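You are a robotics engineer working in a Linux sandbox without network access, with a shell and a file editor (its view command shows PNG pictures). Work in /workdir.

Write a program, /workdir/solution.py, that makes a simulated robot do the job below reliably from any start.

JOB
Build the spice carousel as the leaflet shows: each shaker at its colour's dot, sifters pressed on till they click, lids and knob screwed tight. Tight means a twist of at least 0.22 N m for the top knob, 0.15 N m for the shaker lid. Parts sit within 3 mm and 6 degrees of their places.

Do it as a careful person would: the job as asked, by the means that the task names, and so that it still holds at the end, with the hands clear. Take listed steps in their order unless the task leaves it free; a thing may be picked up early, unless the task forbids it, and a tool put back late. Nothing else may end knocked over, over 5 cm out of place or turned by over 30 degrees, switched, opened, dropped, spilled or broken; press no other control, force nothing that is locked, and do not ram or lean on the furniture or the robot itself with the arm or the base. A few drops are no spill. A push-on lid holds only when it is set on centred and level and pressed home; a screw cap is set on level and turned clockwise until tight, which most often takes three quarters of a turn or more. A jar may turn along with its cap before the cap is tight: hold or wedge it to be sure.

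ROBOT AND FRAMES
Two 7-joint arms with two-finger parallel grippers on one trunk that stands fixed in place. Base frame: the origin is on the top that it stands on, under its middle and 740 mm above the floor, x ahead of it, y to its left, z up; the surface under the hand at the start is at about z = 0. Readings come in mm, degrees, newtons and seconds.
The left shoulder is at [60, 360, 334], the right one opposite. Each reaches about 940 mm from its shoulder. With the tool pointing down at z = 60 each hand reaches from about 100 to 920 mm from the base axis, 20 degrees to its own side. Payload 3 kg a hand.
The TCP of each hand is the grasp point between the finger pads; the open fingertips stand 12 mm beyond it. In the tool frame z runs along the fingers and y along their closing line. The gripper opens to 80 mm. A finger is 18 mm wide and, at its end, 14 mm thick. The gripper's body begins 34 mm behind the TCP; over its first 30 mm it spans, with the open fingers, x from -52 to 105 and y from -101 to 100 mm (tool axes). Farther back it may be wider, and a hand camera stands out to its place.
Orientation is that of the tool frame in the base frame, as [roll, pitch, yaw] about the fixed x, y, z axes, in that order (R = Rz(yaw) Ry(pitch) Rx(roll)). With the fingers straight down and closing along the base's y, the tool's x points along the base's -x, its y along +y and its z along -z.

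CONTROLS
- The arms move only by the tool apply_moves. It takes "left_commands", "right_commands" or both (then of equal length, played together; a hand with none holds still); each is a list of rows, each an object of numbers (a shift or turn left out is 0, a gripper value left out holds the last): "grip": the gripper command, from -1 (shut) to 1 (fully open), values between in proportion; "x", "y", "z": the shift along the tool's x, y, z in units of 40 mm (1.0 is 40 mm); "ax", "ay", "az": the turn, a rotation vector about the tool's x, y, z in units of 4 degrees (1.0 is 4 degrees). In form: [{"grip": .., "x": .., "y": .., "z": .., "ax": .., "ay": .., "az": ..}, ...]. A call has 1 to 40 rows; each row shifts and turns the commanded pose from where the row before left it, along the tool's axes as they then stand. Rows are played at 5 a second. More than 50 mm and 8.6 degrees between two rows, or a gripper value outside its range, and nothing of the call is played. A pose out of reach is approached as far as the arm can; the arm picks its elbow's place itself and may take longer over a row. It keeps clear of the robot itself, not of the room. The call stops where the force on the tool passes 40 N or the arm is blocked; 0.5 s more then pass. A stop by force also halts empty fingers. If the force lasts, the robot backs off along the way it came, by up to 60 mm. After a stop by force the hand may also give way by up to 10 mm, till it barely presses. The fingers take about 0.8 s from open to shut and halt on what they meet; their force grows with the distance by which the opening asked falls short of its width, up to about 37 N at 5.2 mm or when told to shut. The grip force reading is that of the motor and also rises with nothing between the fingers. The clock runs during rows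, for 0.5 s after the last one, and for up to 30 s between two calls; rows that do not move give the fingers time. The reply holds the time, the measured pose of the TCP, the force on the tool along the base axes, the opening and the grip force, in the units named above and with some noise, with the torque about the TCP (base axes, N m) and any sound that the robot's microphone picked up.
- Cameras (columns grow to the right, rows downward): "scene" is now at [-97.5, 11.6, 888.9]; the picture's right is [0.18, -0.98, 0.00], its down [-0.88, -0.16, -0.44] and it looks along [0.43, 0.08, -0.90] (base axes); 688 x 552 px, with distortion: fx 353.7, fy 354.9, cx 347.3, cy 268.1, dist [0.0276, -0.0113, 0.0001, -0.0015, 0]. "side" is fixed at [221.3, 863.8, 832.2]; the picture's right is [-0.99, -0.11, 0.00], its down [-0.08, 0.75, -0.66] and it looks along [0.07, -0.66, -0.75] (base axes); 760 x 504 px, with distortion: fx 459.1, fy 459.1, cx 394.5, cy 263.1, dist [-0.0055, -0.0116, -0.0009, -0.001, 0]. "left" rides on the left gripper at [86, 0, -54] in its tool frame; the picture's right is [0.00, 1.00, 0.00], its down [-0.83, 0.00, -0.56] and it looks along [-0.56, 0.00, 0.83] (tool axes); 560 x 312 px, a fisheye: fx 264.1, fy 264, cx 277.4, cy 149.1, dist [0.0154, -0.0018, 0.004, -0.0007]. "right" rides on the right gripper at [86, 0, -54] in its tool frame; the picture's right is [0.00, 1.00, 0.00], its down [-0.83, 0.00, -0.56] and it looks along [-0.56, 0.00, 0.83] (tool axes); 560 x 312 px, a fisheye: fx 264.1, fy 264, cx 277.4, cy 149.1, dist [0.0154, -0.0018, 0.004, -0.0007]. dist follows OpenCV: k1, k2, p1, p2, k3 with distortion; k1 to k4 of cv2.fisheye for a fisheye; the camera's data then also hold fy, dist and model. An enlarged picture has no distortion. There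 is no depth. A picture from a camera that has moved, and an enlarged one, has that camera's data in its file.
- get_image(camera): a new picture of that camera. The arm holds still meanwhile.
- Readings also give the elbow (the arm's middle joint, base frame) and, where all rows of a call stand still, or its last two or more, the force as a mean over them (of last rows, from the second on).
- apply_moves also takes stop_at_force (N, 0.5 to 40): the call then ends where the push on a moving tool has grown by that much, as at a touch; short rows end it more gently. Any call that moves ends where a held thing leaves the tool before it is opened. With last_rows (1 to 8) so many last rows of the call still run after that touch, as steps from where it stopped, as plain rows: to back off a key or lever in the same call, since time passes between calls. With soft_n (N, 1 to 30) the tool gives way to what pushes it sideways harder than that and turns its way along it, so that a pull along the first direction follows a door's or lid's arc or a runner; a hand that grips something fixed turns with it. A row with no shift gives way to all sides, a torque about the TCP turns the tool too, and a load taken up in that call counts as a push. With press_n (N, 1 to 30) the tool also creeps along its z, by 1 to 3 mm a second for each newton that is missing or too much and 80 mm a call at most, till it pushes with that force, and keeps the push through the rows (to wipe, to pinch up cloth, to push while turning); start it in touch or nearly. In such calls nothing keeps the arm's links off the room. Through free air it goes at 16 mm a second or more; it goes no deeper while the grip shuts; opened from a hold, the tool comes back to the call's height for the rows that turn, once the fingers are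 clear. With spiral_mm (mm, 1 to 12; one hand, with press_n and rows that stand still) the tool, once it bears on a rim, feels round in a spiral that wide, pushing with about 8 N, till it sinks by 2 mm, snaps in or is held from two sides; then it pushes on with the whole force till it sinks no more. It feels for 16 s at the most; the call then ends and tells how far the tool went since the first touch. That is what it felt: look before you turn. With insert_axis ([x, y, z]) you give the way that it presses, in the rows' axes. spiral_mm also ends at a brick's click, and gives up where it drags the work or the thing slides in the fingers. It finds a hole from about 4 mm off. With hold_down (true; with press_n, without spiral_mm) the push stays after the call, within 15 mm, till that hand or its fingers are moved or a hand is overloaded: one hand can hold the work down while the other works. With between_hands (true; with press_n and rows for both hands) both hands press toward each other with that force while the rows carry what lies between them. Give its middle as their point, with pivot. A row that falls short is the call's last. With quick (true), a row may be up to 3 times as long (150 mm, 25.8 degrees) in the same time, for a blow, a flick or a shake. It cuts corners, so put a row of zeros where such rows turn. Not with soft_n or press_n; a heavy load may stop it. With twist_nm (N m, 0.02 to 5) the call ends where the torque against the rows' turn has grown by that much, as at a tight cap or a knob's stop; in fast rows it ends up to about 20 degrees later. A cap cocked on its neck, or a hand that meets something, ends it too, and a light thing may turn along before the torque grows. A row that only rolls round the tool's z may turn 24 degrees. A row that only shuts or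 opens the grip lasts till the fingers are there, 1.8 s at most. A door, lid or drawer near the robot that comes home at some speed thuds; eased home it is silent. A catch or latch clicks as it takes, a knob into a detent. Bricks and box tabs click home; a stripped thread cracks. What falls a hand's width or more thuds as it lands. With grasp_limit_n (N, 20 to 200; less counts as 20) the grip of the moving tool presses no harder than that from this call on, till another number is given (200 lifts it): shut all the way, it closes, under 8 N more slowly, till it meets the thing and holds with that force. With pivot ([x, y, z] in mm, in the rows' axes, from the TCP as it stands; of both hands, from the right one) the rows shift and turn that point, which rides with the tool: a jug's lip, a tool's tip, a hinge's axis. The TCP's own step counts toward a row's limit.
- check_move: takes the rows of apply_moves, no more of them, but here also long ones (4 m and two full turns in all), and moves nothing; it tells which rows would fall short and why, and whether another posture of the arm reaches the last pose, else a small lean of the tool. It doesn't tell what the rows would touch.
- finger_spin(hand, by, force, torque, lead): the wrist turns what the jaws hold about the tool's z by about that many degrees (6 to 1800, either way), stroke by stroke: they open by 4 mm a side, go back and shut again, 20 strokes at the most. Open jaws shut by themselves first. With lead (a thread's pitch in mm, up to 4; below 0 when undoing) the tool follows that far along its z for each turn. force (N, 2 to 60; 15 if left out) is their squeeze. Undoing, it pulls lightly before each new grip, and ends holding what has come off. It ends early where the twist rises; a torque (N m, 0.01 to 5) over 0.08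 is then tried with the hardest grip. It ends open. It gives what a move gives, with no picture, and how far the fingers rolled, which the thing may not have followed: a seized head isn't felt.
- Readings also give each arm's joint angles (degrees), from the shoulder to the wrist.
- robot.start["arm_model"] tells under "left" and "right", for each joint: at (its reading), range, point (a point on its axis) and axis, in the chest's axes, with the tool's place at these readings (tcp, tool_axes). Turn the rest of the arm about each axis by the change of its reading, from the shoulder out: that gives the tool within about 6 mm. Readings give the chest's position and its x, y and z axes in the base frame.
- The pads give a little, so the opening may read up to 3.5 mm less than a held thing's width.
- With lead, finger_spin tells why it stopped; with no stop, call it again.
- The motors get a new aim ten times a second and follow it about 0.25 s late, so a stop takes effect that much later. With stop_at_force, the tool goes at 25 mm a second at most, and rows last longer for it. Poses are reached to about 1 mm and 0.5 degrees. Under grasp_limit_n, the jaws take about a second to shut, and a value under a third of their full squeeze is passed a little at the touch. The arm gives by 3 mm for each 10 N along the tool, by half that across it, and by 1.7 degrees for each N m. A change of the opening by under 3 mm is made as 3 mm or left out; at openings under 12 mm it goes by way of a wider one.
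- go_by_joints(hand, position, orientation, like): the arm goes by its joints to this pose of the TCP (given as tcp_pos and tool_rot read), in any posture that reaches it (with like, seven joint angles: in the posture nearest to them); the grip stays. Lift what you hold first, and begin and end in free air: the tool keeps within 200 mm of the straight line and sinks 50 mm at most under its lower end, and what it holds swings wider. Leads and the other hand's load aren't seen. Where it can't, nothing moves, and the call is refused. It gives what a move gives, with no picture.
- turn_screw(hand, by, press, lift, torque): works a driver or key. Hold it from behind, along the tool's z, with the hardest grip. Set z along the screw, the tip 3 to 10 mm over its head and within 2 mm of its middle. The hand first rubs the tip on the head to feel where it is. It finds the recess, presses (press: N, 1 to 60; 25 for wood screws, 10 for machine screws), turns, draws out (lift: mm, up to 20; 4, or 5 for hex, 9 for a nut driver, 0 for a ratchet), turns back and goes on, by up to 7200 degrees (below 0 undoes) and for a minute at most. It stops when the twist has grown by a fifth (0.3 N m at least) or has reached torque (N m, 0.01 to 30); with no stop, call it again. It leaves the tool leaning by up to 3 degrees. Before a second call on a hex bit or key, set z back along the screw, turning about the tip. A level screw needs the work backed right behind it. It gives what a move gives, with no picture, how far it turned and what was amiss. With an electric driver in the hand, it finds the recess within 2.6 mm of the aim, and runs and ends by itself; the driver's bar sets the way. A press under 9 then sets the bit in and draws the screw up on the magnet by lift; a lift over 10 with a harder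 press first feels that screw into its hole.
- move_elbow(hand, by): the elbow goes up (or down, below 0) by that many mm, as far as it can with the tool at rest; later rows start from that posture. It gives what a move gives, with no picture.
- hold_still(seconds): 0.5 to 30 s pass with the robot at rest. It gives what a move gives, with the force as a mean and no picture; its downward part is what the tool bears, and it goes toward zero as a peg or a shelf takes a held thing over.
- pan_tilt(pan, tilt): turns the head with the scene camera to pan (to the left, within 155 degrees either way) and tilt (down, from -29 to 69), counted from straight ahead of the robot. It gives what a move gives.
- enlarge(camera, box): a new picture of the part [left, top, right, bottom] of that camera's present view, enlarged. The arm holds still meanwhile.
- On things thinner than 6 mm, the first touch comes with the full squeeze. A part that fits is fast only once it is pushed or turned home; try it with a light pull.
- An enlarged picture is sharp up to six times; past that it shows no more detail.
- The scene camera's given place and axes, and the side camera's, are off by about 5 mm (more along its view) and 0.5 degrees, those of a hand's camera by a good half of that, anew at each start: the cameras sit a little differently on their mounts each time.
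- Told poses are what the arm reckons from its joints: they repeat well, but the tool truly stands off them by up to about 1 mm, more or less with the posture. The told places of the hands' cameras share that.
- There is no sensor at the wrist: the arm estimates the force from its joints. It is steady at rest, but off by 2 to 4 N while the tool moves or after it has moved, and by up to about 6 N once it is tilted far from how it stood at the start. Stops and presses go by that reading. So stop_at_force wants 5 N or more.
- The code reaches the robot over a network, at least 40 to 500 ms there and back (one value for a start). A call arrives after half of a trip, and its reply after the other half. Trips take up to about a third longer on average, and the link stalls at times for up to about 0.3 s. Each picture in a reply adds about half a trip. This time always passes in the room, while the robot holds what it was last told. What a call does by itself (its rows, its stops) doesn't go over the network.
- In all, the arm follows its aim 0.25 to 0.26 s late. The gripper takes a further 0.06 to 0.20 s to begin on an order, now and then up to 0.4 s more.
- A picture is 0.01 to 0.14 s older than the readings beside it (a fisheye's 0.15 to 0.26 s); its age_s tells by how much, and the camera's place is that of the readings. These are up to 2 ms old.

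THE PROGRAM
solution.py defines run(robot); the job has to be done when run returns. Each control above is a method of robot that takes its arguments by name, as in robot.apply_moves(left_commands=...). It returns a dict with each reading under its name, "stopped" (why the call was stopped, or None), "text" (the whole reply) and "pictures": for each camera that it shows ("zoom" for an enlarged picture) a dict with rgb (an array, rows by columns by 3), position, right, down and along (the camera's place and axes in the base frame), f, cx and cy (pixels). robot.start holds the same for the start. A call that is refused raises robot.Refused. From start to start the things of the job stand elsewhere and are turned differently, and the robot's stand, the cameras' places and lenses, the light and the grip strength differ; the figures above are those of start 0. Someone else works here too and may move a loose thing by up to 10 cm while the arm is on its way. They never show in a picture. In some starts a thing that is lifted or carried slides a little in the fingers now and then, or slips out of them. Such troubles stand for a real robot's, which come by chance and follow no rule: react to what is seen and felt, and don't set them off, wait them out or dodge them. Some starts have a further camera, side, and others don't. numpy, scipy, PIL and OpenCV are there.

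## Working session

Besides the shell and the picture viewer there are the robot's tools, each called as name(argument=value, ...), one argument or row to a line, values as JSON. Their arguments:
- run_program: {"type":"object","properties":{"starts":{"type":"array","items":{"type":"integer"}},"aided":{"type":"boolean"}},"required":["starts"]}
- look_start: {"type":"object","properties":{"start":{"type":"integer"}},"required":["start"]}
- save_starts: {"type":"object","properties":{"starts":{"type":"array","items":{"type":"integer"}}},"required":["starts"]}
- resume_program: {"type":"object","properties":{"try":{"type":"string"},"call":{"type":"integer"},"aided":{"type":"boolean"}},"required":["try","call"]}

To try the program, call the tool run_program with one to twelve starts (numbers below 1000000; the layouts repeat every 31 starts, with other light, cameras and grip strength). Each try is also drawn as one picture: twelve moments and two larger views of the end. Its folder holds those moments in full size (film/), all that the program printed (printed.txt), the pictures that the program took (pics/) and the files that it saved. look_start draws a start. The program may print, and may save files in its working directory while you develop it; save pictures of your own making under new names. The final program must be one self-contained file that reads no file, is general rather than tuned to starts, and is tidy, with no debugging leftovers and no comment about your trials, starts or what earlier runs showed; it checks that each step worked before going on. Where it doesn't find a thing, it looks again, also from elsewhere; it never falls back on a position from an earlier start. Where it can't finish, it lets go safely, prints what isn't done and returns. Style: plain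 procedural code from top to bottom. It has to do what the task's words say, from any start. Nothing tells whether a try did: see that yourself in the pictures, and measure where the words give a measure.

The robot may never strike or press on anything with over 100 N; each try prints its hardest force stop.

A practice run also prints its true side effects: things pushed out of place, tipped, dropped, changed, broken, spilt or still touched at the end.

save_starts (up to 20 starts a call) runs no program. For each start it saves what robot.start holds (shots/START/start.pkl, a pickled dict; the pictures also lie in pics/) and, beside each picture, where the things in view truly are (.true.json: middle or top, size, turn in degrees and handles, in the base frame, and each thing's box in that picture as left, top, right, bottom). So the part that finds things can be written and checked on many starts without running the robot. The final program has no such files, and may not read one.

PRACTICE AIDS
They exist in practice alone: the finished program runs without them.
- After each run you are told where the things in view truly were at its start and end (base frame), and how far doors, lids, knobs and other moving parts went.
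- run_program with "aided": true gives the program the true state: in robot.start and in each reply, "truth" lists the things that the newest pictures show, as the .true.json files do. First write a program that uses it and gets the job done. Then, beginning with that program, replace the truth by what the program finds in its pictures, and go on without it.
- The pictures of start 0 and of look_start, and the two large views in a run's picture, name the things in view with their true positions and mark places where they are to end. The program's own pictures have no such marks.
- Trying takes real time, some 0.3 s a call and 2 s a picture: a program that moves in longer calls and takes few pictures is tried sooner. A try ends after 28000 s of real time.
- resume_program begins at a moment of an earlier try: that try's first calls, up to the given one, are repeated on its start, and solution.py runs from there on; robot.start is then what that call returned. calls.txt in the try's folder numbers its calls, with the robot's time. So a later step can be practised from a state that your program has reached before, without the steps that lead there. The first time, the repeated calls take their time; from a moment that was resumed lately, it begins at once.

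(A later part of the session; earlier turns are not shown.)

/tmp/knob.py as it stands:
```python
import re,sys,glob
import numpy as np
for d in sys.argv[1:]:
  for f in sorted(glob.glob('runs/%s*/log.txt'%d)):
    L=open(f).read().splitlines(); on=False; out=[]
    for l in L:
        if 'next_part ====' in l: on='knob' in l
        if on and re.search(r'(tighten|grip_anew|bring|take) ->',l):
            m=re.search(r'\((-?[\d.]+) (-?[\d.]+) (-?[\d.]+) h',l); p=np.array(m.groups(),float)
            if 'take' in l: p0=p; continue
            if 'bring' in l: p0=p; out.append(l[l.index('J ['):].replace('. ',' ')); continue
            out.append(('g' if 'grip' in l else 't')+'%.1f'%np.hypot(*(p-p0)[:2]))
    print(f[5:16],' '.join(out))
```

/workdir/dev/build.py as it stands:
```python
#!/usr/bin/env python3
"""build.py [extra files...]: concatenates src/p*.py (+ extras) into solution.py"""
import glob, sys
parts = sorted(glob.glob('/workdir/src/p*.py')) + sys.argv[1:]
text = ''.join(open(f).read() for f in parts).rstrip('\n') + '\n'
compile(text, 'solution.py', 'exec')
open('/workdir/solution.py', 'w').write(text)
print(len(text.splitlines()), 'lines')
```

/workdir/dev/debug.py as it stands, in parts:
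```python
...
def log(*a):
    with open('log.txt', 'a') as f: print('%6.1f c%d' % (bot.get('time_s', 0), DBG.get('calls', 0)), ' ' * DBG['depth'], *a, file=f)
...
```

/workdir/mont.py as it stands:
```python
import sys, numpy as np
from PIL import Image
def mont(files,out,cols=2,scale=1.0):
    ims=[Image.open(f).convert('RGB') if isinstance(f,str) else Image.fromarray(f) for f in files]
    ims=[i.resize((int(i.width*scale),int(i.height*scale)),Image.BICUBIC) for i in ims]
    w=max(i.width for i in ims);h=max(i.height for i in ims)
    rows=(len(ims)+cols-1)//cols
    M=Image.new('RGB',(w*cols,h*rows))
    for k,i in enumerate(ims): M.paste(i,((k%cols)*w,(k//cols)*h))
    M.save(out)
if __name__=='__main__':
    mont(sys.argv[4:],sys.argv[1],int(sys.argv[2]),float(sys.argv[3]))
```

run_program(
  starts=[63,65,66,67,68,70,72,102],
)

```text
start 63: the program ran to its end; ended at 2368 s after 1256 calls; force stops 0; side effects: none; picture: runs/040_start63/film.png
truly, at the start (base frame, mm): carousel foot middle [320.0, 305.0, 79.0], turned 58.0 degrees; glide ring middle [173.0, 214.0, 5.0], turned 180.0 degrees; jar rack middle [327.0, 546.0, 31.0], turned -88.0 degrees; handle sleeve middle [476.0, 176.0, 30.0], turned 143.0 degrees; cumin shaker middle [550.0, -127.0, 42.0], turned 155.0 degrees; chilli shaker middle [430.0, 85.0, 42.0], turned -90.0 degrees; garlic shaker middle [477.0, -190.0, 42.0], turned -112.0 degrees; oregano shaker middle [549.0, 35.0, 42.0], turned 110.0 degrees; paprika shaker middle [443.0, -20.0, 42.0], turned 150.0 degrees; top knob middle [458.0, 300.0, 12.0], turned 167.0 degrees; sifter middle [270.0, 154.0, 5.0], turned 174.0 degrees; shaker lid middle [384.0, 151.0, 12.0], turned 180.0 degrees; sifter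 middle [125.0, 70.0, 5.0], turned -95.0 degrees; shaker lid middle [331.0, 62.0, 12.0], turned 2.0 degrees; sifter middle [243.0, -60.0, 5.0], turned 67.0 degrees; shaker lid middle [354.0, -5.0, 12.0], turned -66.0 degrees
truly, at the end (base frame, mm): carousel foot middle [381.0, 40.0, 79.0], turned 56.0 degrees; glide ring middle [381.0, 39.0, 18.0], turned 175.0 degrees; jar rack middle [381.0, 39.0, 54.0], turned 34.0 degrees; handle sleeve middle [381.0, 40.0, 115.0], turned 159.0 degrees; cumin shaker middle [418.0, -16.0, 70.0], turned -148.0 degrees; chilli shaker middle [445.0, 58.0, 70.0], turned -166.0 degrees; garlic shaker middle [384.0, 105.0, 70.0], turned 87.0 degrees; oregano shaker middle [319.0, 63.0, 70.0], turned 70.0 degrees; paprika shaker middle [339.0, -13.0, 70.0], turned -130.0 degrees; top knob middle [381.0, 40.0, 157.0], turned 171.0 degrees; sifter middle [319.0, 63.0, 110.0], turned 114.0 degrees; shaker lid middle [445.0, 58.0, 106.0], turned -167.0 degrees; sifter middle [445.0, 58.0, 110.0], turned -81.0 degrees; shaker lid middle [384.0, 105.0, 105.0], turned 122.0 degrees; sifter middle [339.0, -13.0, 110.0], turned 147.0 degrees; shaker lid middle [319.0, 63.0, 105.0], turned 25.0 degrees
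1204 s: the shaker has slipped out of the fingers

start 65: the program ran to its end; ended at 2134 s after 1096 calls; force stops 0; side effects: none; picture: runs/040_start65/film.png
truly, at the start (base frame, mm): carousel foot middle [356.0, 147.0, 79.0], turned 8.0 degrees; glide ring middle [161.0, 94.0, 5.0], turned -179.0 degrees; jar rack middle [256.0, 505.0, 31.0], turned 12.0 degrees; handle sleeve middle [227.0, 277.0, 30.0], turned 148.0 degrees; cumin shaker middle [488.0, -306.0, 42.0], turned 169.0 degrees; chilli shaker middle [460.0, -16.0, 42.0], turned -90.0 degrees; garlic shaker middle [441.0, -487.0, 42.0], turned 116.0 degrees; oregano shaker middle [476.0, -91.0, 42.0], turned -65.0 degrees; paprika shaker middle [520.0, -181.0, 42.0], turned -104.0 degrees; top knob middle [384.0, 263.0, 12.0], turned 154.0 degrees; sifter middle [249.0, -67.0, 5.0], turned -86.0 degrees; shaker lid middle [317.0, -30.0, 12.0], turned -121.0 degrees; sifter middle [116.0, -12.0, 5.0], turned -148.0 degrees; shaker lid middle [404.0, -162.0, 12.0], turned -97.0 degrees; sifter middle [163.0, -216.0, 5.0], turned 172.0 degrees; shaker lid middle [327.0, -109.0, 12.0], turned -126.0 degrees
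truly, at the end (base frame, mm): carousel foot middle [356.0, 148.0, 79.0], turned 7.0 degrees; glide ring middle [356.0, 148.0, 18.0], turned -178.0 degrees; jar rack middle [356.0, 148.0, 54.0], turned 36.0 degrees; handle sleeve middle [356.0, 148.0, 115.0], turned 38.0 degrees; cumin shaker middle [396.0, 94.0, 70.0], turned -56.0 degrees; chilli shaker middle [420.0, 168.0, 70.0], turned 106.0 degrees; garlic shaker middle [356.0, 213.0, 70.0], turned 88.0 degrees; oregano shaker middle [294.0, 169.0, 70.0], turned -110.0 degrees; paprika shaker middle [317.0, 95.0, 70.0], turned -38.0 degrees; top knob middle [356.0, 148.0, 157.0], turned -129.0 degrees; sifter middle [420.0, 168.0, 110.0], turned 171.0 degrees; shaker lid middle [420.0, 168.0, 105.0], turned -104.0 degrees; sifter middle [317.0, 95.0, 110.0], turned 124.0 degrees; shaker lid middle [396.0, 94.0, 106.0], turned -174.0 degrees; sifter middle [396.0, 94.0, 110.0], turned 108.0 degrees; shaker lid middle [317.0, 95.0, 106.0], turned 36.0 degrees

start 66: the program ran to its end; ended at 1971 s after 1149 calls; force stops 0; side effects: none; picture: runs/040_start66/film.png
truly, at the start (base frame, mm): carousel foot middle [378.0, 128.0, 79.0], turned -163.0 degrees; glide ring middle [151.0, 100.0, 5.0], turned 99.0 degrees; jar rack middle [274.0, 491.0, 31.0], turned 131.0 degrees; handle sleeve middle [260.0, 110.0, 30.0], turned -98.0 degrees; cumin shaker middle [519.0, -257.0, 42.0], turned -41.0 degrees; chilli shaker middle [502.0, -15.0, 42.0], turned -91.0 degrees; garlic shaker middle [594.0, -331.0, 42.0], turned 65.0 degrees; oregano shaker middle [485.0, -102.0, 42.0], turned 82.0 degrees; paprika shaker middle [440.0, -242.0, 42.0], turned -92.0 degrees; top knob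 middle [510.0, 246.0, 12.0], turned 19.0 degrees; sifter middle [208.0, -1.0, 5.0], turned 39.0 degrees; shaker lid middle [430.0, -5.0, 12.0], turned -77.0 degrees; sifter middle [290.0, -7.0, 5.0], turned -88.0 degrees; shaker lid middle [391.0, -95.0, 12.0], turned -113.0 degrees; sifter middle [135.0, -68.0, 5.0], turned 79.0 degrees; shaker lid middle [368.0, -182.0, 12.0], turned -91.0 degrees
truly, at the end (base frame, mm): carousel foot middle [378.0, 128.0, 79.0], turned -165.0 degrees; glide ring middle [378.0, 127.0, 18.0], turned 94.0 degrees; jar rack middle [378.0, 128.0, 54.0], turned -40.0 degrees; handle sleeve middle [378.0, 128.0, 115.0], turned -83.0 degrees; cumin shaker middle [335.0, 77.0, 70.0], turned -42.0 degrees; chilli shaker middle [413.0, 72.0, 70.0], turned 119.0 degrees; garlic shaker middle [442.0, 145.0, 70.0], turned -77.0 degrees; oregano shaker middle [383.0, 194.0, 70.0], turned -6.0 degrees; paprika shaker middle [316.0, 153.0, 70.0], turned 157.0 degrees; top knob middle [378.0, 128.0, 157.0], turned 171.0 degrees; sifter middle [383.0, 194.0, 110.0], turned 84.0 degrees; shaker lid middle [316.0, 153.0, 105.0], turned -161.0 degrees; sifter middle [413.0, 72.0, 110.0], turned -159.0 degrees; shaker lid middle [413.0, 72.0, 105.0], turned -166.0 degrees; sifter middle [335.0, 77.0, 110.0], turned 23.0 degrees; shaker lid middle [335.0, 77.0, 106.0], turned 67.0 degrees

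start 67: the program ran to its end; ended at 2455 s after 1253 calls; force stops 0; side effects: none; picture: runs/040_start67/film.png
truly, at the start (base frame, mm): carousel foot middle [226.0, 217.0, 79.0], turned -34.0 degrees; glide ring middle [449.0, 303.0, 5.0], turned -94.0 degrees; jar rack middle [208.0, 580.0, 31.0], turned 40.0 degrees; handle sleeve middle [354.0, 178.0, 30.0], turned -62.0 degrees; cumin shaker middle [493.0, -175.0, 42.0], turned -105.0 degrees; chilli shaker middle [392.0, 106.0, 42.0], turned -170.0 degrees; garlic shaker middle [442.0, -301.0, 42.0], turned 162.0 degrees; oregano shaker middle [430.0, 18.0, 42.0], turned 125.0 degrees; paprika shaker middle [429.0, -99.0, 42.0], turned 63.0 degrees; top knob middle [361.0, 389.0, 12.0], turned -87.0 degrees; sifter middle [174.0, 84.0, 5.0], turned 148.0 degrees; shaker lid middle [300.0, 43.0, 12.0], turned 30.0 degrees; sifter middle [123.0, 8.0, 5.0], turned -74.0 degrees; shaker lid middle [352.0, -59.0, 12.0], turned 81.0 degrees; sifter middle [274.0, -115.0, 5.0], turned -111.0 degrees; shaker lid middle [287.0, -45.0, 12.0], turned -91.0 degrees
truly, at the end (base frame, mm): carousel foot middle [340.0, 120.0, 79.0], turned -35.0 degrees; glide ring middle [340.0, 121.0, 18.0], turned -93.0 degrees; jar rack middle [340.0, 120.0, 54.0], turned -103.0 degrees; handle sleeve middle [339.0, 120.0, 115.0], turned -64.0 degrees; cumin shaker middle [275.0, 136.0, 70.0], turned -104.0 degrees; chilli shaker middle [305.0, 64.0, 70.0], turned 148.0 degrees; garlic shaker middle [384.0, 71.0, 70.0], turned -140.0 degrees; oregano shaker middle [402.0, 145.0, 70.0], turned -68.0 degrees; paprika shaker middle [336.0, 186.0, 70.0], turned -86.0 degrees; top knob middle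 [340.0, 120.0, 157.0], turned 136.0 degrees; sifter middle [402.0, 145.0, 110.0], turned -112.0 degrees; shaker lid middle [275.0, 136.0, 106.0], turned -131.0 degrees; sifter middle [305.0, 64.0, 110.0], turned 13.0 degrees; shaker lid middle [305.0, 64.0, 106.0], turned -48.0 degrees; sifter middle [384.0, 71.0, 110.0], turned 133.0 degrees; shaker lid middle [402.0, 145.0, 106.0], turned 25.0 degrees

start 68: the program ran to its end; ended at 2400 s after 1173 calls; force stops 0; side effects: none; picture: runs/040_start68/film.png
truly, at the start (base frame, mm): carousel foot middle [344.0, 182.0, 79.0], turned -5.0 degrees; glide ring middle [485.0, 219.0, 5.0], turned -90.0 degrees; jar rack middle [395.0, 552.0, 31.0], turned -137.0 degrees; handle sleeve middle [281.0, 317.0, 30.0], turned -159.0 degrees; cumin shaker middle [419.0, -244.0, 42.0], turned 154.0 degrees; chilli shaker middle [419.0, -44.0, 42.0], turned 152.0 degrees; garlic shaker middle [614.0, -162.0, 42.0], turned 66.0 degrees; oregano shaker middle [513.0, -50.0, 42.0], turned 81.0 degrees; paprika shaker middle [500.0, -229.0, 42.0], turned -28.0 degrees; top knob middle [505.0, 317.0, 12.0], turned -104.0 degrees; sifter middle [347.0, 64.0, 5.0], turned -166.0 degrees; shaker lid middle [438.0, 65.0, 12.0], turned 35.0 degrees; sifter middle [244.0, -66.0, 5.0], turned 165.0 degrees; shaker lid middle [411.0, -121.0, 12.0], turned -109.0 degrees; sifter middle [155.0, -63.0, 5.0], turned -120.0 degrees; shaker lid middle [334.0, -86.0, 12.0], turned -80.0 degrees
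truly, at the end (base frame, mm): carousel foot middle [359.0, 120.0, 79.0], turned -7.0 degrees; glide ring middle [359.0, 119.0, 18.0], turned -92.0 degrees; jar rack middle [359.0, 120.0, 54.0], turned -44.0 degrees; handle sleeve middle [359.0, 120.0, 115.0], turned -150.0 degrees; cumin shaker middle [313.0, 71.0, 70.0], turned 134.0 degrees; chilli shaker middle [390.0, 60.0, 70.0], turned -151.0 degrees; garlic shaker middle [425.0, 130.0, 70.0], turned -171.0 degrees; oregano shaker middle [368.0, 185.0, 70.0], turned -98.0 degrees; paprika shaker middle [300.0, 149.0, 70.0], turned -28.0 degrees; top knob middle [359.0, 120.0, 157.0], turned -100.0 degrees; sifter middle [390.0, 60.0, 110.0], turned 72.0 degrees; shaker lid middle [390.0, 60.0, 106.0], turned -113.0 degrees; sifter middle [368.0, 185.0, 110.0], turned 106.0 degrees; shaker lid middle [425.0, 130.0, 106.0], turned 0.0 degrees; sifter middle [425.0, 130.0, 110.0], turned -131.0 degrees; shaker lid middle [368.0, 185.0, 106.0], turned 103.0 degrees
93 s: the views of the sifter do not agree
562 s: the right arm finds no way
596 s: the right arm finds no way

start 70: the program ran to its end; ended at 2376 s after 1198 calls; force stops 0; side effects: none; picture: runs/040_start70/film.png
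truly, at the start (base frame, mm): carousel foot middle [276.0, 276.0, 79.0], turned 172.0 degrees; glide ring middle [428.0, 298.0, 5.0], turned -126.0 degrees; jar rack middle [372.0, 663.0, 31.0], turned 86.0 degrees; handle sleeve middle [407.0, 176.0, 30.0], turned 105.0 degrees; cumin shaker middle [442.0, -136.0, 42.0], turned 97.0 degrees; chilli shaker middle [477.0, 151.0, 42.0], turned 14.0 degrees; garlic shaker middle [484.0, -290.0, 42.0], turned -136.0 degrees; oregano shaker middle [451.0, 33.0, 42.0], turned -59.0 degrees; paprika shaker middle [512.0, -63.0, 42.0], turned -116.0 degrees; top knob middle [377.0, 473.0, 12.0], turned -110.0 degrees; sifter middle [93.0, 111.0, 5.0], turned -59.0 degrees; shaker lid middle [157.0, 161.0, 12.0], turned -5.0 degrees; sifter middle [204.0, 57.0, 5.0], turned -130.0 degrees; shaker lid middle [311.0, 113.0, 12.0], turned -60.0 degrees; sifter middle [174.0, -20.0, 5.0], turned -68.0 degrees; shaker lid middle [287.0, -29.0, 12.0], turned -32.0 degrees
truly, at the end (base frame, mm): carousel foot middle [359.0, 21.0, 79.0], turned 171.0 degrees; glide ring middle [359.0, 21.0, 18.0], turned -125.0 degrees; jar rack middle [359.0, 21.0, 54.0], turned -32.0 degrees; handle sleeve middle [359.0, 21.0, 115.0], turned 128.0 degrees; cumin shaker middle [323.0, -36.0, 70.0], turned 146.0 degrees; chilli shaker middle [401.0, -29.0, 70.0], turned -141.0 degrees; garlic shaker middle [420.0, 46.0, 70.0], turned 20.0 degrees; oregano shaker middle [354.0, 87.0, 70.0], turned 92.0 degrees; paprika shaker middle [295.0, 36.0, 70.0], turned -105.0 degrees; top knob middle [359.0, 21.0, 157.0], turned 12.0 degrees; sifter middle [420.0, 46.0, 110.0], turned -37.0 degrees; shaker lid middle [420.0, 46.0, 105.0], turned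 -75.0 degrees; sifter middle [295.0, 36.0, 110.0], turned -32.0 degrees; shaker lid middle [323.0, -36.0, 106.0], turned -64.0 degrees; sifter middle [401.0, -29.0, 110.0], turned -118.0 degrees; shaker lid middle [354.0, 87.0, 105.0], turned -161.0 degrees

start 72: the program ran to its end; ended at 1820 s after 1083 calls; force stops 0; side effects: none; picture: runs/040_start72/film.png
truly, at the start (base frame, mm): carousel foot middle [285.0, 259.0, 79.0], turned 134.0 degrees; glide ring middle [276.0, 114.0, 5.0], turned 89.0 degrees; jar rack middle [316.0, 603.0, 31.0], turned -93.0 degrees; handle sleeve middle [99.0, 137.0, 30.0], turned -91.0 degrees; cumin shaker middle [517.0, -81.0, 42.0], turned -110.0 degrees; chilli shaker middle [401.0, 97.0, 42.0], turned -69.0 degrees; garlic shaker middle [538.0, -179.0, 42.0], turned 37.0 degrees; oregano shaker middle [442.0, 21.0, 42.0], turned -12.0 degrees; paprika shaker middle [428.0, -79.0, 42.0], turned 57.0 degrees; top knob middle [485.0, 367.0, 12.0], turned 104.0 degrees; sifter middle [192.0, 115.0, 5.0], turned -119.0 degrees; shaker lid middle [363.0, 26.0, 12.0], turned -176.0 degrees; sifter middle [151.0, -20.0, 5.0], turned 60.0 degrees; shaker lid middle [357.0, -44.0, 12.0], turned -88.0 degrees; sifter middle [230.0, -24.0, 5.0], turned -118.0 degrees; shaker lid middle [340.0, -111.0, 12.0], turned -90.0 degrees
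truly, at the end (base frame, mm): carousel foot middle [381.0, 183.0, 79.0], turned 136.0 degrees; glide ring middle [382.0, 183.0, 18.0], turned 87.0 degrees; jar rack middle [381.0, 183.0, 54.0], turned 32.0 degrees; handle sleeve middle [382.0, 183.0, 115.0], turned -77.0 degrees; cumin shaker middle [417.0, 126.0, 70.0], turned -59.0 degrees; chilli shaker middle [445.0, 199.0, 70.0], turned 102.0 degrees; garlic shaker middle [386.0, 249.0, 70.0], turned -94.0 degrees; oregano shaker middle [320.0, 208.0, 70.0], turned -23.0 degrees; paprika shaker middle [338.0, 132.0, 70.0], turned 49.0 degrees; top knob middle [381.0, 183.0, 157.0], turned 107.0 degrees; sifter middle [320.0, 208.0, 110.0], turned 91.0 degrees; shaker lid middle [445.0, 199.0, 106.0], turned 146.0 degrees; sifter middle [417.0, 126.0, 110.0], turned 2.0 degrees; shaker lid middle [386.0, 249.0, 105.0], turned 89.0 degrees; sifter middle [338.0, 132.0, 110.0], turned 90.0 degrees; shaker lid middle [338.0, 132.0, 105.0], turned 78.0 degrees

start 102: the program ran to its end; ended at 2283 s after 1226 calls; force stops 0; side effects: none; picture: runs/040_start102/film.png
truly, at the start (base frame, mm): carousel foot middle [320.0, 190.0, 79.0], turned -90.0 degrees; glide ring middle [179.0, 145.0, 5.0], turned 32.0 degrees; jar rack middle [344.0, 452.0, 31.0], turned 140.0 degrees; handle sleeve middle [187.0, 266.0, 30.0], turned -134.0 degrees; cumin shaker middle [382.0, -223.0, 42.0], turned -79.0 degrees; chilli shaker middle [456.0, 74.0, 42.0], turned 110.0 degrees; garlic shaker middle [549.0, -289.0, 42.0], turned 96.0 degrees; oregano shaker middle [456.0, -34.0, 42.0], turned 161.0 degrees; paprika shaker middle [450.0, -159.0, 42.0], turned 105.0 degrees; top knob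 middle [474.0, 213.0, 12.0], turned -6.0 degrees; sifter middle [163.0, 62.0, 5.0], turned -3.0 degrees; shaker lid middle [336.0, 30.0, 12.0], turned -37.0 degrees; sifter middle [259.0, -41.0, 5.0], turned 116.0 degrees; shaker lid middle [361.0, -49.0, 12.0], turned 79.0 degrees; sifter middle [133.0, -128.0, 5.0], turned -91.0 degrees; shaker lid middle [330.0, -123.0, 12.0], turned -110.0 degrees
truly, at the end (base frame, mm): carousel foot middle [340.0, 121.0, 79.0], turned -91.0 degrees; glide ring middle [340.0, 120.0, 18.0], turned 30.0 degrees; jar rack middle [341.0, 121.0, 54.0], turned 39.0 degrees; handle sleeve middle [340.0, 120.0, 115.0], turned -114.0 degrees; cumin shaker middle [381.0, 70.0, 70.0], turned -52.0 degrees; chilli shaker middle [403.0, 144.0, 70.0], turned -159.0 degrees; garlic shaker middle [336.0, 187.0, 70.0], turned 2.0 degrees; oregano shaker middle [276.0, 139.0, 70.0], turned 164.0 degrees; paprika shaker middle [305.0, 65.0, 70.0], turned 146.0 degrees; top knob middle [340.0, 121.0, 157.0], turned -38.0 degrees; sifter middle [381.0, 70.0, 110.0], turned -84.0 degrees; shaker lid middle [276.0, 139.0, 105.0], turned 107.0 degrees; sifter middle [403.0, 144.0, 110.0], turned -176.0 degrees; shaker lid middle [403.0, 144.0, 106.0], turned 91.0 degrees; sifter middle [336.0, 187.0, 110.0], turned -49.0 degrees; shaker lid middle [381.0, 70.0, 106.0], turned -52.0 degrees
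397 s: the knob has slipped out of the fingers
```

```bash
cd /workdir; ls runs/040_start63 | grep -v '^e[0-9]\|^state' ; cat > /tmp/sum.py <<'E'
import re,sys,glob
for d in sys.argv[1:]:
  for f in sorted(glob.glob('runs/%s*/log.txt'%d)):
    t=open(f).read()
    print(f[5:-8],'screw',re.findall(r'screw_down -> (\w+)',t),'press',''.join(x[0] for x in re.findall(r'press_sifter -> (\w+)',t)),'spiral',t.count('since the first touch'),'lowerF',t.count('lower_onto -> False'),'neg',len(re.findall(r'bring -> stroke [1-9]\d* .* l-[12]\d',t)),'cpu',re.findall(r'END cpu (\d+)',t))
E
python3 /tmp/sum.py 039 040; python3 /tmp/knob.py 040; grep -v 'twist ->' runs/040_start68/log.txt | cut -c1-200 | grep -B12 -A3 -m1 'do not agree';  grep -v 'twist ->' runs/040_start68/log.txt | cut -c1-200 | grep -B4 -A22 -m1 'finds no way'
```

```text
calls.txt
film
film.png
log.txt
pics
printed.txt
solution.py
039_start62 screw ['2400', '600', '600', '600', '600', '560'] press TTTTT spiral 1 lowerF 1 neg 1 cpu ['195']
039_start64 screw ['None', '1680', '600', '600', '600', '600', '600'] press TTTTT spiral 0 lowerF 0 neg 0 cpu ['204']
039_start69 screw ['2400', '600', '600', '600', '630', '600'] press TTTTT spiral 0 lowerF 0 neg 0 cpu ['176']
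039_start71 screw ['2400'] press  spiral 0 lowerF 0 neg 0 cpu ['167']
039_start73 screw ['2400', '600', '600', '600', '600', '600'] press TTTTT spiral 0 lowerF 0 neg 0 cpu ['118']
039_start76 screw ['2400', '600', '600', '600', '640', '600'] press TTTTT spiral 0 lowerF 0 neg 0 cpu ['155']
040_start102 screw ['2400', '600', '630', '600', '600', '600'] press TTTTT spiral 0 lowerF 0 neg 0 cpu ['274']
040_start63 screw ['2400', '600', '600', '560', '600', '560'] press TTTTT spiral 0 lowerF 0 neg 0 cpu ['292']
040_start65 screw ['2400', '600', '600', '600', '600', '600'] press TTTTT spiral 0 lowerF 0 neg 0 cpu ['148']
040_start66 screw ['2400', '600', '600', '600', '600', '600'] press TTTTT spiral 0 lowerF 0 neg 0 cpu ['180']
040_start67 screw ['2400', '600', '600', '600', '600', '600'] press TTTTT spiral 0 lowerF 0 neg 0 cpu ['270']
040_start68 screw ['2400', '600', '630', '600', '600', '600'] press TTTTT spiral 0 lowerF 0 neg 0 cpu ['151']
040_start70 screw ['2400', '600', '600', '600', '600', '600'] press TTTTT spiral 0 lowerF 0 neg 0 cpu ['266']
040_start72 screw ['2400', '600', '560', '600', '600', '600'] press TTTTT spiral 0 lowerF 0 neg 0 cpu ['149']
040_start10 J [ 40 -13   1 162   0  31  63.] t1.2 g0.1 t1.2 g0.4 t1.3 g0.4 t0.9 g0.2 t1.1 g0.6 t1.2 g0.3 t0.9 g0.4 t0.7 g0.2 t0.7 g0.4 t0.4
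040_start63 J [ 45   0   0 146   0  34  53.] t1.2 g0.0 t1.4 g0.2 t1.3 g0.4 t1.5 g0.8 t1.6 g0.6 t0.8 g0.1 t1.1 g0.1 t1.1 g0.6 t0.7 g0.6 t0.4
040_start65 J [ 34 -14   1 162   1  31  74.] t1.5 g0.2 t1.3 g0.4 t1.7 g0.2 t1.3 g0.2 t1.3 g0.4 t1.3 g0.4 t1.3 g0.1 t1.5 g0.2 t1.6 g0.4 t0.7
040_start66 J [ 34  -9   2 157   0  32 113.] t0.9 g0.2 t0.9 g1.0 t1.2 g0.4 t1.1 g0.5 t0.5 g0.2 t0.6 g0.6 t0.2 g0.4 t0.5 g0.3 t0.4 g0.5 t0.6
040_start67 J [ 40 -13   3 162 -22  32 107.] t0.1 g0.4 t0.5 g0.0 t0.1 g0.2 t0.2 g0.3 t0.5 g0.4 t0.2 g0.3 t0.3 g0.3 t0.2 g0.1 t0.2 g0.4 t0.7
040_start68 J [ 37 -11   2 159   0  31  42.] t0.4 g0.1 t0.6 g0.2 t0.5 g0.2 t0.6 g0.7 t0.4 g0.4 t0.6 g0.0 t0.2 g0.4 t0.3 g0.1 t0.6 g0.3 t0.2
040_start70 J [ 46   1   5 145 -20  37 111.] t0.6 g0.3 t0.4 g0.0 t0.8 g0.1 t0.7 g0.3 t0.8 g0.3 t0.7 g0.2 t0.7 g0.2 t0.4 g0.2 t0.5 g0.1 t0.3
040_start72 J [ 28 -13   2 162   0  31  55.] t1.6 g0.3 t1.3 g0.2 t1.3 g0.4 t1.3 g0.3 t0.9 g0.6 t1.5 g0.5 t1.2 g0.2 t0.6 g0.3 t0.7 g0.1 t0.3
  11.6 c15  take_in -> e007  | 20 loose
  11.6 c16  take_in -> e008  | 20 loose
  11.6 c16  calibrate left
  37.5 c20   take_in -> e009 shaker(419,-51) sifter(153,-71) sifter(346,57) sifter(243,-74) sifter(192,-259) lid(412,-129) lid(334,-94) lid(436,58) | 20 loose
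  41.6 c21   swing_to odd left 1 (233.2 -91.0 192.9 h150.4 l-0.0) [ 54.   2.  15. 140.  -1.  39.  40.]
  44.2 c23   locate -> e010 sifter (238.5 -69.2 0.8 y0.0 t0.0) was (243.1 -73.6 0.7 y0.0 t0.0) w 0.80
  53.5 c27   locate -> e011 sifter (239.5 -68.8 1.8 y0.0 t0.0) was (243.1 -73.6 0.8 y0.0 t0.0) w 0.79
  59.3 c31   locate -> e012 sifter (242.9 -64.9 1.6 y0.0 t0.0) was (243.1 -73.6 1.8 y0.0 t0.0) w 0.35
  67.6 c34   locate -> e013 sifter (240.2 -66.5 1.8 y0.0 t0.0) was (243.1 -73.6 1.8 y0.0 t0.0) w 0.17
  76.5 c38   locate -> e014 sifter (245.7 -63.2 2.0 y0.0 t0.0) was (243.1 -73.6 1.8 y0.0 t0.0) w 0.19
  87.1 c42   locate -> e015 sifter (248.9 -62.3 1.6 y0.0 t0.0) was (243.1 -73.6 1.8 y0.0 t0.0) w 0.68
  93.1 c46   locate -> e016 sifter (249.7 -64.7 2.2 y0.0 t0.0) was (243.1 -73.6 1.6 y0.0 t0.0) w 0.30
  93.1 c46   !! calibrate Setback('the views of the sifter do not agree')
  93.1 c46  recover 
  96.4 c48  calibrate left
 102.4 c51   take_in -> e017 foot(339,177) ring(479,214) sifter(340,57) knob(499,312) lid(432,58) | 20 loose
 536.5 c243  next_part =========== sleeve
 545.7 c247   take_in -> e072 sifter(438,281) knob(503,317) sleeve(281,317) | 17 loose
 545.7 c247   plan_carry -> sleeve [280.8 316.7  -0. ] ('right', '(280.8 316.7 54.0 h-40.0 l12.0)', '(358.4 119.7 85.3 y13.0 t0.0)')
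 545.7 c247  take right sleeve
 561.5 c253   !! travel Setback('the right arm finds no way')
 561.5 c253  recover 
 564.6 c255  find_carousel 
 568.9 c258   locate -> e073 rack (358.7 118.9 22.2 y12.8 t0.0) was (358.4 119.7 23.3 y13.0 t0.0) w 0.81
 568.9 c258   read_dots -> {'garlic': 0, 'oregano': 1, 'paprika': 2, 'cumin': 3, 'chilli': 4}
 568.9 c258  next_part =========== sleeve
 580.5 c264   take_in -> e074 sifter(438,281) knob(502,317) sleeve(281,317) | 17 loose
 580.5 c264   plan_carry -> sleeve [280.7 316.7  -0. ] ('right', '(280.7 316.7 54.0 h0.0 l12.0)', '(358.7 118.9 85.3 y12.8 t0.0)')
 580.5 c264  take right sleeve
 596.5 c270   !! travel Setback('the right arm finds no way')
 596.5 c270  recover 
 599.6 c272  find_carousel 
 604.7 c275   locate -> e075 rack (358.7 119.1 22.4 y12.9 t0.0) was (358.7 118.9 23.3 y12.8 t0.0) w 0.80
 604.7 c275   read_dots -> {'garlic': 0, 'oregano': 1, 'paprika': 2, 'cumin': 3, 'chilli': 4}
 604.7 c275  next_part =========== sleeve
 615.8 c281   take_in -> e076 sifter(438,281) knob(502,316) sleeve(281,317) | 17 loose
 615.8 c281   plan_carry -> sleeve [280.7 316.8  -0. ] ('right', '(280.7 316.8 54.0 h160.0 l-25.0)', '(358.7 119.1 85.3 y12.9 t0.0)')
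 615.8 c281  take right sleeve
 635.3 c289   locate -> e077 sleeve (282.0 316.8 0.4 y0.0 t0.0) was (280.7 316.8 -0.0 y0.0 t0.0) w 0.67
 642.3 c292   fit_in_hand -> e078 sleeve reach 3 shift [ 1.3 -0.3  0.9] turn [-0.  -0.2 -0. ] w 0.65
 642.3 c292  take -> (280.9 317.4 53.9 h160.1 l-24.9) F[-0.9, -0.9, 0.0] M[0.06, 0.02, 0.04] gap 25.0
 642.3 c292  bring right
 650.5 c297   locate -> e079 rack (358.6 119.4 22.2 y12.9 t0.0) was (358.7 119.1 23.3 y12.9 t0.0) w 0.70
```

```bash
cd /workdir && python3 dev/build.py && grep -c 'pickle\|open(\|DBG' solution.py; python3 -m pyflakes solution.py 2>&1 | head; awk 'length>121' solution.py | wc -l
```

```text
2119 lines
0
python3.13: No module named pyflakes
1
```

run_program(
  starts=[16,17],
)

```text
start 16: the program ran to its end; ended at 2631 s after 1342 calls; force stops 0; side effects: none; picture: runs/041_start16/film.png
truly, at the start (base frame, mm): carousel foot middle [349.0, 106.0, 79.0], turned -88.0 degrees; glide ring middle [213.0, 205.0, 5.0], turned -52.0 degrees; jar rack middle [333.0, 519.0, 31.0], turned 120.0 degrees; handle sleeve middle [320.0, 221.0, 30.0], turned -48.0 degrees; cumin shaker middle [455.0, -269.0, 42.0], turned 155.0 degrees; chilli shaker middle [410.0, -83.0, 42.0], turned -7.0 degrees; garlic shaker middle [476.0, -376.0, 42.0], turned -98.0 degrees; oregano shaker middle [479.0, -54.0, 42.0], turned -107.0 degrees; paprika shaker middle [517.0, -128.0, 42.0], turned -121.0 degrees; top knob middle [394.0, 313.0, 12.0], turned 18.0 degrees; sifter middle [229.0, 100.0, 5.0], turned -97.0 degrees; shaker lid middle [341.0, -22.0, 12.0], turned -96.0 degrees; sifter middle [131.0, -14.0, 5.0], turned 37.0 degrees; shaker lid middle [300.0, -96.0, 12.0], turned -93.0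 degrees; sifter middle [210.0, -56.0, 5.0], turned -61.0 degrees; shaker lid middle [386.0, -175.0, 12.0], turned 120.0 degrees
truly, at the end (base frame, mm): carousel foot middle [350.0, 106.0, 79.0], turned -90.0 degrees; glide ring middle [351.0, 106.0, 18.0], turned -56.0 degrees; jar rack middle [350.0, 106.0, 54.0], turned -33.0 degrees; handle sleeve middle [349.0, 106.0, 115.0], turned -28.0 degrees; cumin shaker middle [314.0, 51.0, 70.0], turned -124.0 degrees; chilli shaker middle [393.0, 55.0, 70.0], turned 37.0 degrees; garlic shaker middle [412.0, 129.0, 70.0], turned 110.0 degrees; oregano shaker middle [346.0, 172.0, 70.0], turned 91.0 degrees; paprika shaker middle [286.0, 123.0, 70.0], turned -107.0 degrees; top knob middle [350.0, 106.0, 157.0], turned -150.0 degrees; sifter middle [314.0, 51.0, 110.0], turned 130.0 degrees; shaker lid middle [286.0, 123.0, 105.0], turned 107.0 degrees; sifter middle [393.0, 55.0, 110.0], turned 58.0 degrees; shaker lid middle [393.0, 55.0, 106.0], turned 174.0 degrees; sifter middle [346.0, 172.0, 110.0], turned -20.0 degrees; shaker lid middle [314.0, 51.0, 105.0], turned -53.0 degrees
891 s: the fingers have missed the shaker
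963 s: the fingers have missed the shaker
1037 s: the fingers have missed the shaker
1108 s: the fingers have missed the shaker
1180 s: the fingers have missed the shaker
1252 s: the fingers have missed the shaker

start 17: the program ran to its end; ended at 772 s after 373 calls; force stops 0; side effects: none; picture: runs/041_start17/film.png
truly, at the start (base frame, mm): carousel foot middle [387.0, 280.0, 79.0], turned 40.0 degrees; glide ring middle [203.0, 262.0, 5.0], turned 47.0 degrees; jar rack middle [422.0, 632.0, 31.0], turned 173.0 degrees; handle sleeve middle [256.0, 188.0, 30.0], turned 162.0 degrees; cumin shaker middle [424.0, -144.0, 42.0], turned -79.0 degrees; chilli shaker middle [415.0, 139.0, 42.0], turned -180.0 degrees; garlic shaker middle [498.0, -144.0, 42.0], turned 49.0 degrees; oregano shaker middle [475.0, 45.0, 42.0], turned -106.0 degrees; paprika shaker middle [551.0, -19.0, 42.0], turned 94.0 degrees; top knob middle [398.0, 461.0, 12.0], turned 106.0 degrees; sifter middle [280.0, -8.0, 5.0], turned 146.0 degrees; shaker lid middle [310.0, 79.0, 12.0], turned 65.0 degrees; sifter middle [95.0, 98.0, 5.0], turned 23.0 degrees; shaker lid middle [369.0, 4.0, 12.0], turned -103.0 degrees; sifter middle [162.0, 26.0, 5.0], turned -162.0 degrees; shaker lid middle [382.0, -66.0, 12.0], turned -100.0 degrees
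truly, at the end (base frame, mm): carousel foot middle [360.0, 139.0, 79.0], turned 40.0 degrees; glide ring middle [361.0, 139.0, 19.0], turned 42.0 degrees; jar rack middle [361.0, 139.0, 54.0], turned -26.0 degrees; handle sleeve middle [220.0, 0.0, 30.0], turned 91.0 degrees; cumin shaker middle [424.0, -144.0, 42.0], turned -79.0 degrees; chilli shaker middle [461.0, -41.0, 42.0], turned -180.0 degrees; garlic shaker middle [498.0, -144.0, 42.0], turned 49.0 degrees; oregano shaker middle [620.0, -121.0, 42.0], turned -89.0 degrees; paprika shaker middle [551.0, -19.0, 42.0], turned 94.0 degrees; top knob middle [398.0, 461.0, 12.0], turned 106.0 degrees; sifter middle [519.0, -339.0, 5.0], turned 145.0 degrees; shaker lid middle [240.0, -181.0, 12.0], turned 175.0 degrees; sifter middle [95.0, 98.0, 5.0], turned 23.0 degrees; shaker lid middle [561.0, -240.0, 12.0], turned 7.0 degrees; sifter middle [162.0, 26.0, 5.0], turned -162.0 degrees; shaker lid middle [314.0, -63.0, 12.0], turned 31.0 degrees
474 s: the fingers have missed the lid
677 s: the right arm finds no way
766 s: the rack does not sit in the fingers as it should
766 s: no free spot for the rack
766 s: no free spot for the rack
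766 s: no free spot for the rack
766 s: no free spot for the rack
766 s: no free spot for the rack
766 s: no free spot for the rack
766 s: no free spot for the rack
766 s: no free spot for the rack
766 s: no free spot for the rack
766 s: no free spot for the rack
766 s: no free spot for the rack
766 s: no free spot for the rack
766 s: no free spot for the rack
766 s: no free spot for the rack
766 s: no free spot for the rack
766 s: no free spot for the rack
766 s: no free spot for the rack
766 s: no free spot for the rack
766 s: no free spot for the rack
766 s: no free spot for the rack
766 s: no free spot for the rack
766 s: no free spot for the rack
766 s: no free spot for the rack
not done: 1 x rack
not done: 1 x sleeve
not done: 1 x knob
not done: 5 x shaker
not done: 5 x sifter
not done: 5 x lid
```

View /workdir/runs/041_start17/film.png

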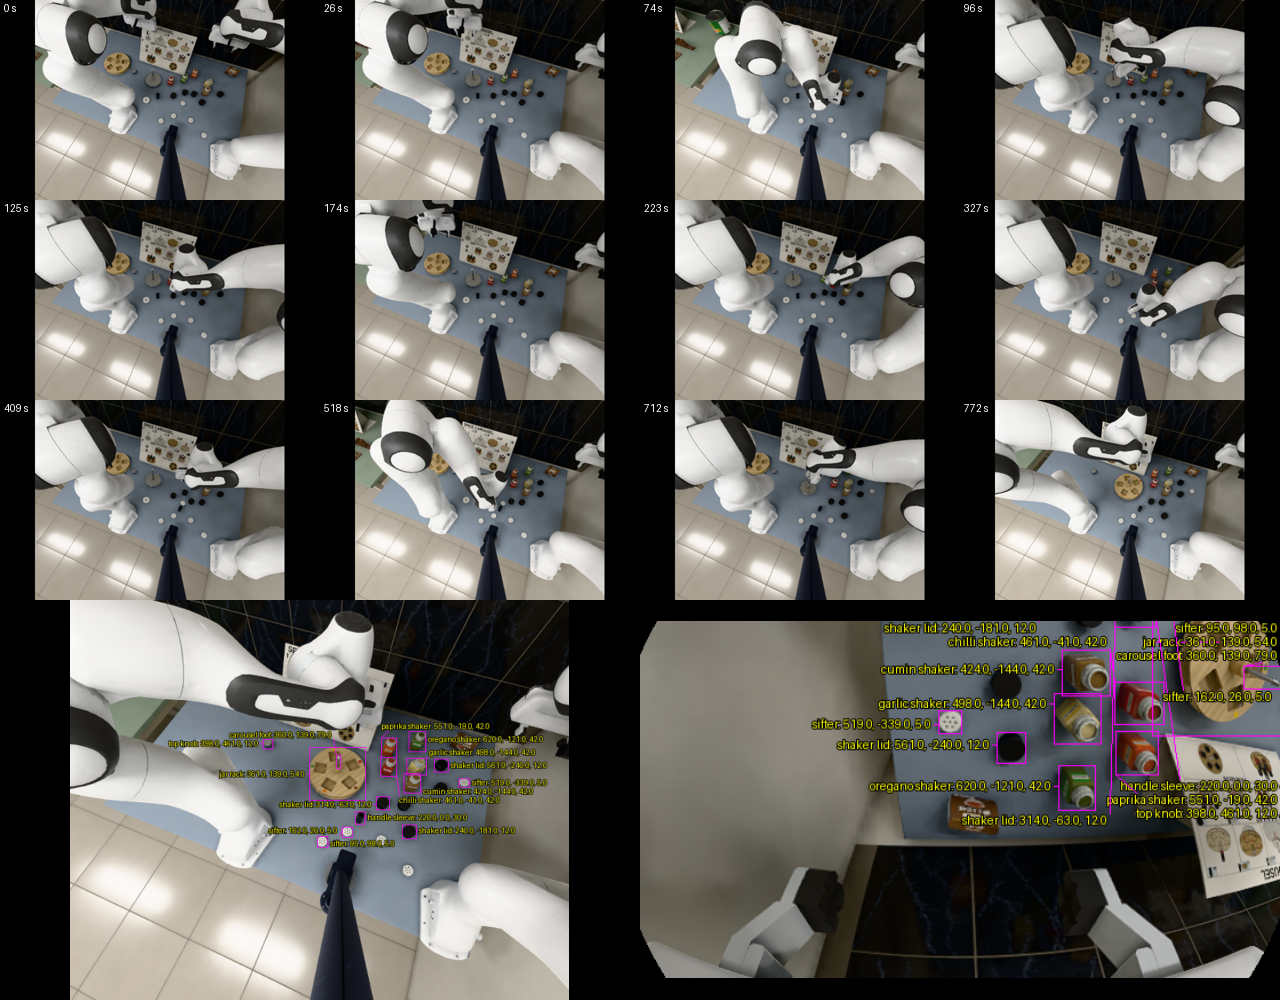

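```bash
cd /workdir; tail -32 runs/041_start17/calls.txt | cut -c1-170; ls runs/041_start17/pics | tail -12; ls runs/041_start17/pics | wc -l
```

```text
339 716.9 s apply_moves
340 717.0 s enlarge
341 718.7 s apply_moves
342 722.7 s apply_moves
343 724.3 s apply_moves
344 725.9 s apply_moves
345 726.0 s enlarge
346 729.2 s go_by_joints
347 730.6 s apply_moves
348 732.6 s go_by_joints
349 733.8 s apply_moves
350 733.9 s enlarge
351 737.7 s go_by_joints
352 740.4 s go_by_joints
353 741.6 s apply_moves
354 741.7 s enlarge
355 744.6 s go_by_joints
356 747.0 s go_by_joints
357 750.5 s apply_moves
358 750.5 s enlarge
359 754.4 s apply_moves
360 756.1 s apply_moves
361 756.2 s enlarge
362 758.0 s apply_moves
363 759.8 s apply_moves
364 762.3 s go_by_joints
365 764.8 s go_by_joints
366 766.0 s apply_moves
367 766.0 s enlarge
368 769.0 s apply_moves
369 770.4 s apply_moves
370 772.2 s apply_moves
396_zoom.json
396_zoom.png
401_zoom.json
401_zoom.png
405_zoom.json
405_zoom.png
410_zoom.json
410_zoom.png
413_zoom.json
413_zoom.png
419_zoom.json
419_zoom.png
186
```

```bash
cd /workdir && python3 - <<'E'
import cv2,sys
sys.path.insert(0,'.')
from mont import mont
ims=[cv2.imread('runs/041_start17/pics/%d_zoom.png'%n)[...,::-1].copy() for n in (405,410,413,419)]
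mont(ims,'v/a.png',2,1.0)
E
cat runs/041_start17/pics/419_zoom.json | head -c 900
```

```text
{"position": [444.5, 156.2, 309.6], "right": [0.1705, -0.9853, 0.0061], "down": [-0.8184, -0.1382, 0.5578], "along": [-0.5487, -0.1001, -0.8299], "f": 130.5, "cx": 279.8, "cy": 279.8, "age_s": 0.195}
```

View /workdir/v/a.png

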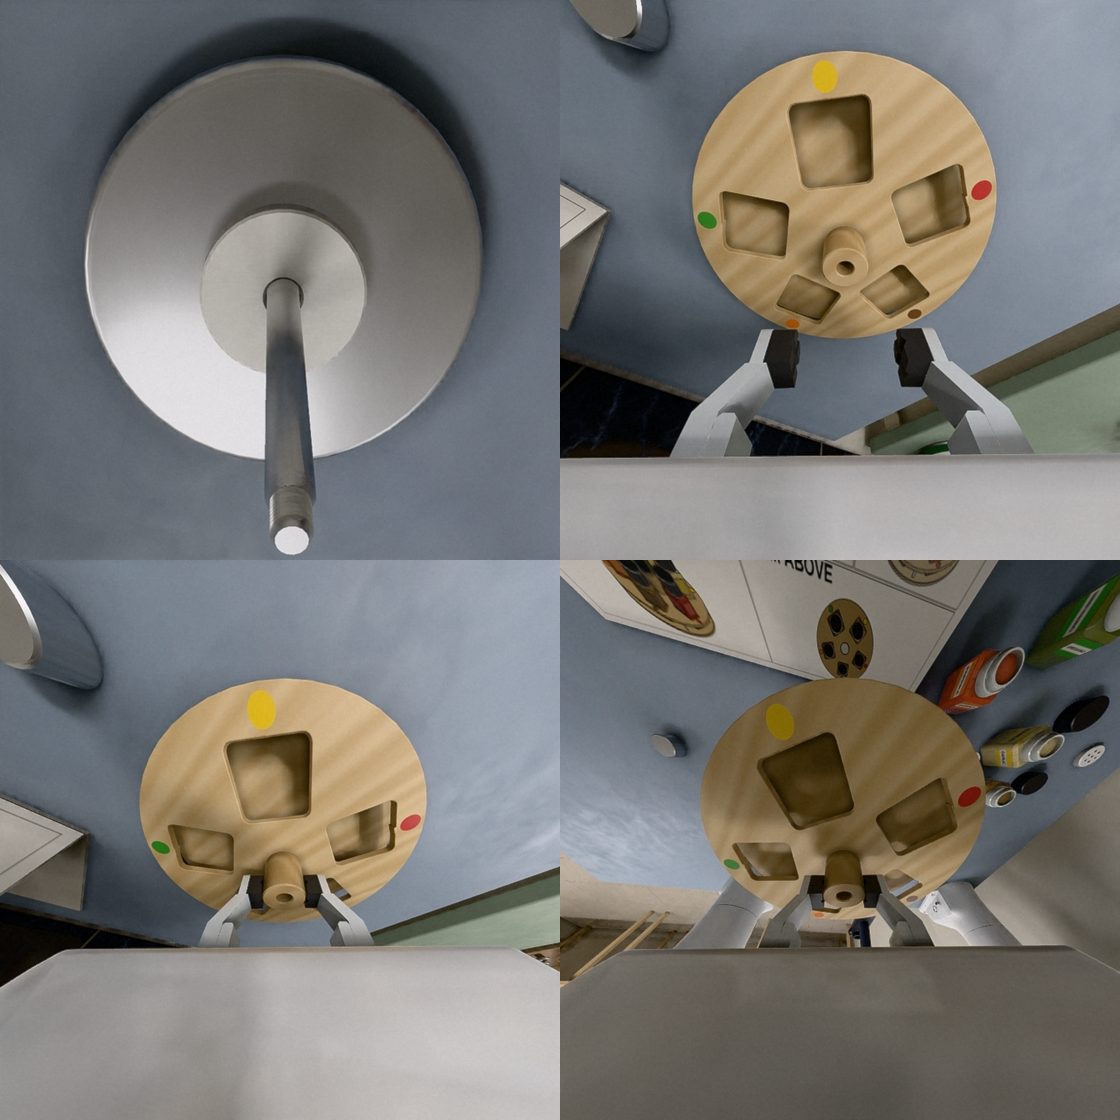

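```bash
cd /workdir && awk '$2>860 && $2<1000' runs/041_start16/calls.txt | tr '\n' ';' | sed 's/apply_moves/am/g; s/go_by_joints/gj/g; s/ s / /g'; echo; awk '$2>1250 && $2<1350 && $4=="enlarge"' runs/041_start16/calls.txt | tr '\n' ';'; python3 - <<'E'
import cv2,sys,glob,re
sys.path.insert(0,'.')
from mont import mont
calls=[l.split() for l in open('runs/041_start16/calls.txt') if l[0].isdigit()]
en=[c for c in calls if c[3]=='enlarge']; pics=sorted(glob.glob('runs/041_start16/pics/*_zoom.png'),key=lambda f:int(re.findall(r'(\d+)_zoom',f)[0]))
print(len(en),len(pics))
ims=[]
for c,f in zip(en,pics):
    if 855<float(c[1])<965 or 1290<float(c[1])<1335:
        im=cv2.imread(f)[...,::-1].copy(); cv2.putText(im,c[0]+' '+c[1],(5,25),0,0.9,(255,255,0),2); ims.append(im)
mont(ims[:16],'v/a.png',4,0.6)
E
```

```text
390 860.3 gj;391 861.7 am;392 861.9 enlarge;393 878.5 gj;394 879.9 am;395 882.3 gj;396 884.5 gj;397 886.2 am;398 889.9 am;399 891.3 am;400 892.6 am;401 893.9 am;402 895.0 am;403 897.2 gj;404 899.5 gj;405 900.9 am;406 903.5 gj;407 904.9 am;408 905.1 enlarge;409 910.0 gj;410 911.3 am;411 911.6 enlarge;412 915.3 gj;413 916.6 am;414 916.8 enlarge;415 922.7 gj;416 924.0 am;417 924.3 enlarge;418 931.4 gj;419 932.8 am;420 933.0 enlarge;421 949.9 gj;422 951.2 am;423 953.8 gj;424 956.1 gj;425 957.8 am;426 961.5 am;427 962.9 am;428 964.2 am;429 965.5 am;430 966.6 am;431 969.6 gj;432 971.9 gj;433 974.6 am;434 977.3 gj;435 978.6 am;436 978.9 enlarge;437 983.7 gj;438 985.1 am;439 985.3 enlarge;440 989.0 gj;441 990.3 am;442 990.5 enlarge;443 996.4 gj;444 997.6 am;445 997.9 enlarge;
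548 1265.7 s enlarge;551 1270.8 s enlarge;554 1276.8 s enlarge;557 1283.7 s enlarge;560 1290.0 s enlarge;565 1298.9 s enlarge;566 1299.4 s enlarge;568 1303.4 s enlarge;573 1310.8 s enlarge;577 1315.9 s enlarge;580 1321.1 s enlarge;583 1326.7 s enlarge;586 1332.7 s enlarge;593 1347.0 s enlarge;594 1347.5 s enlarge;234 234
```

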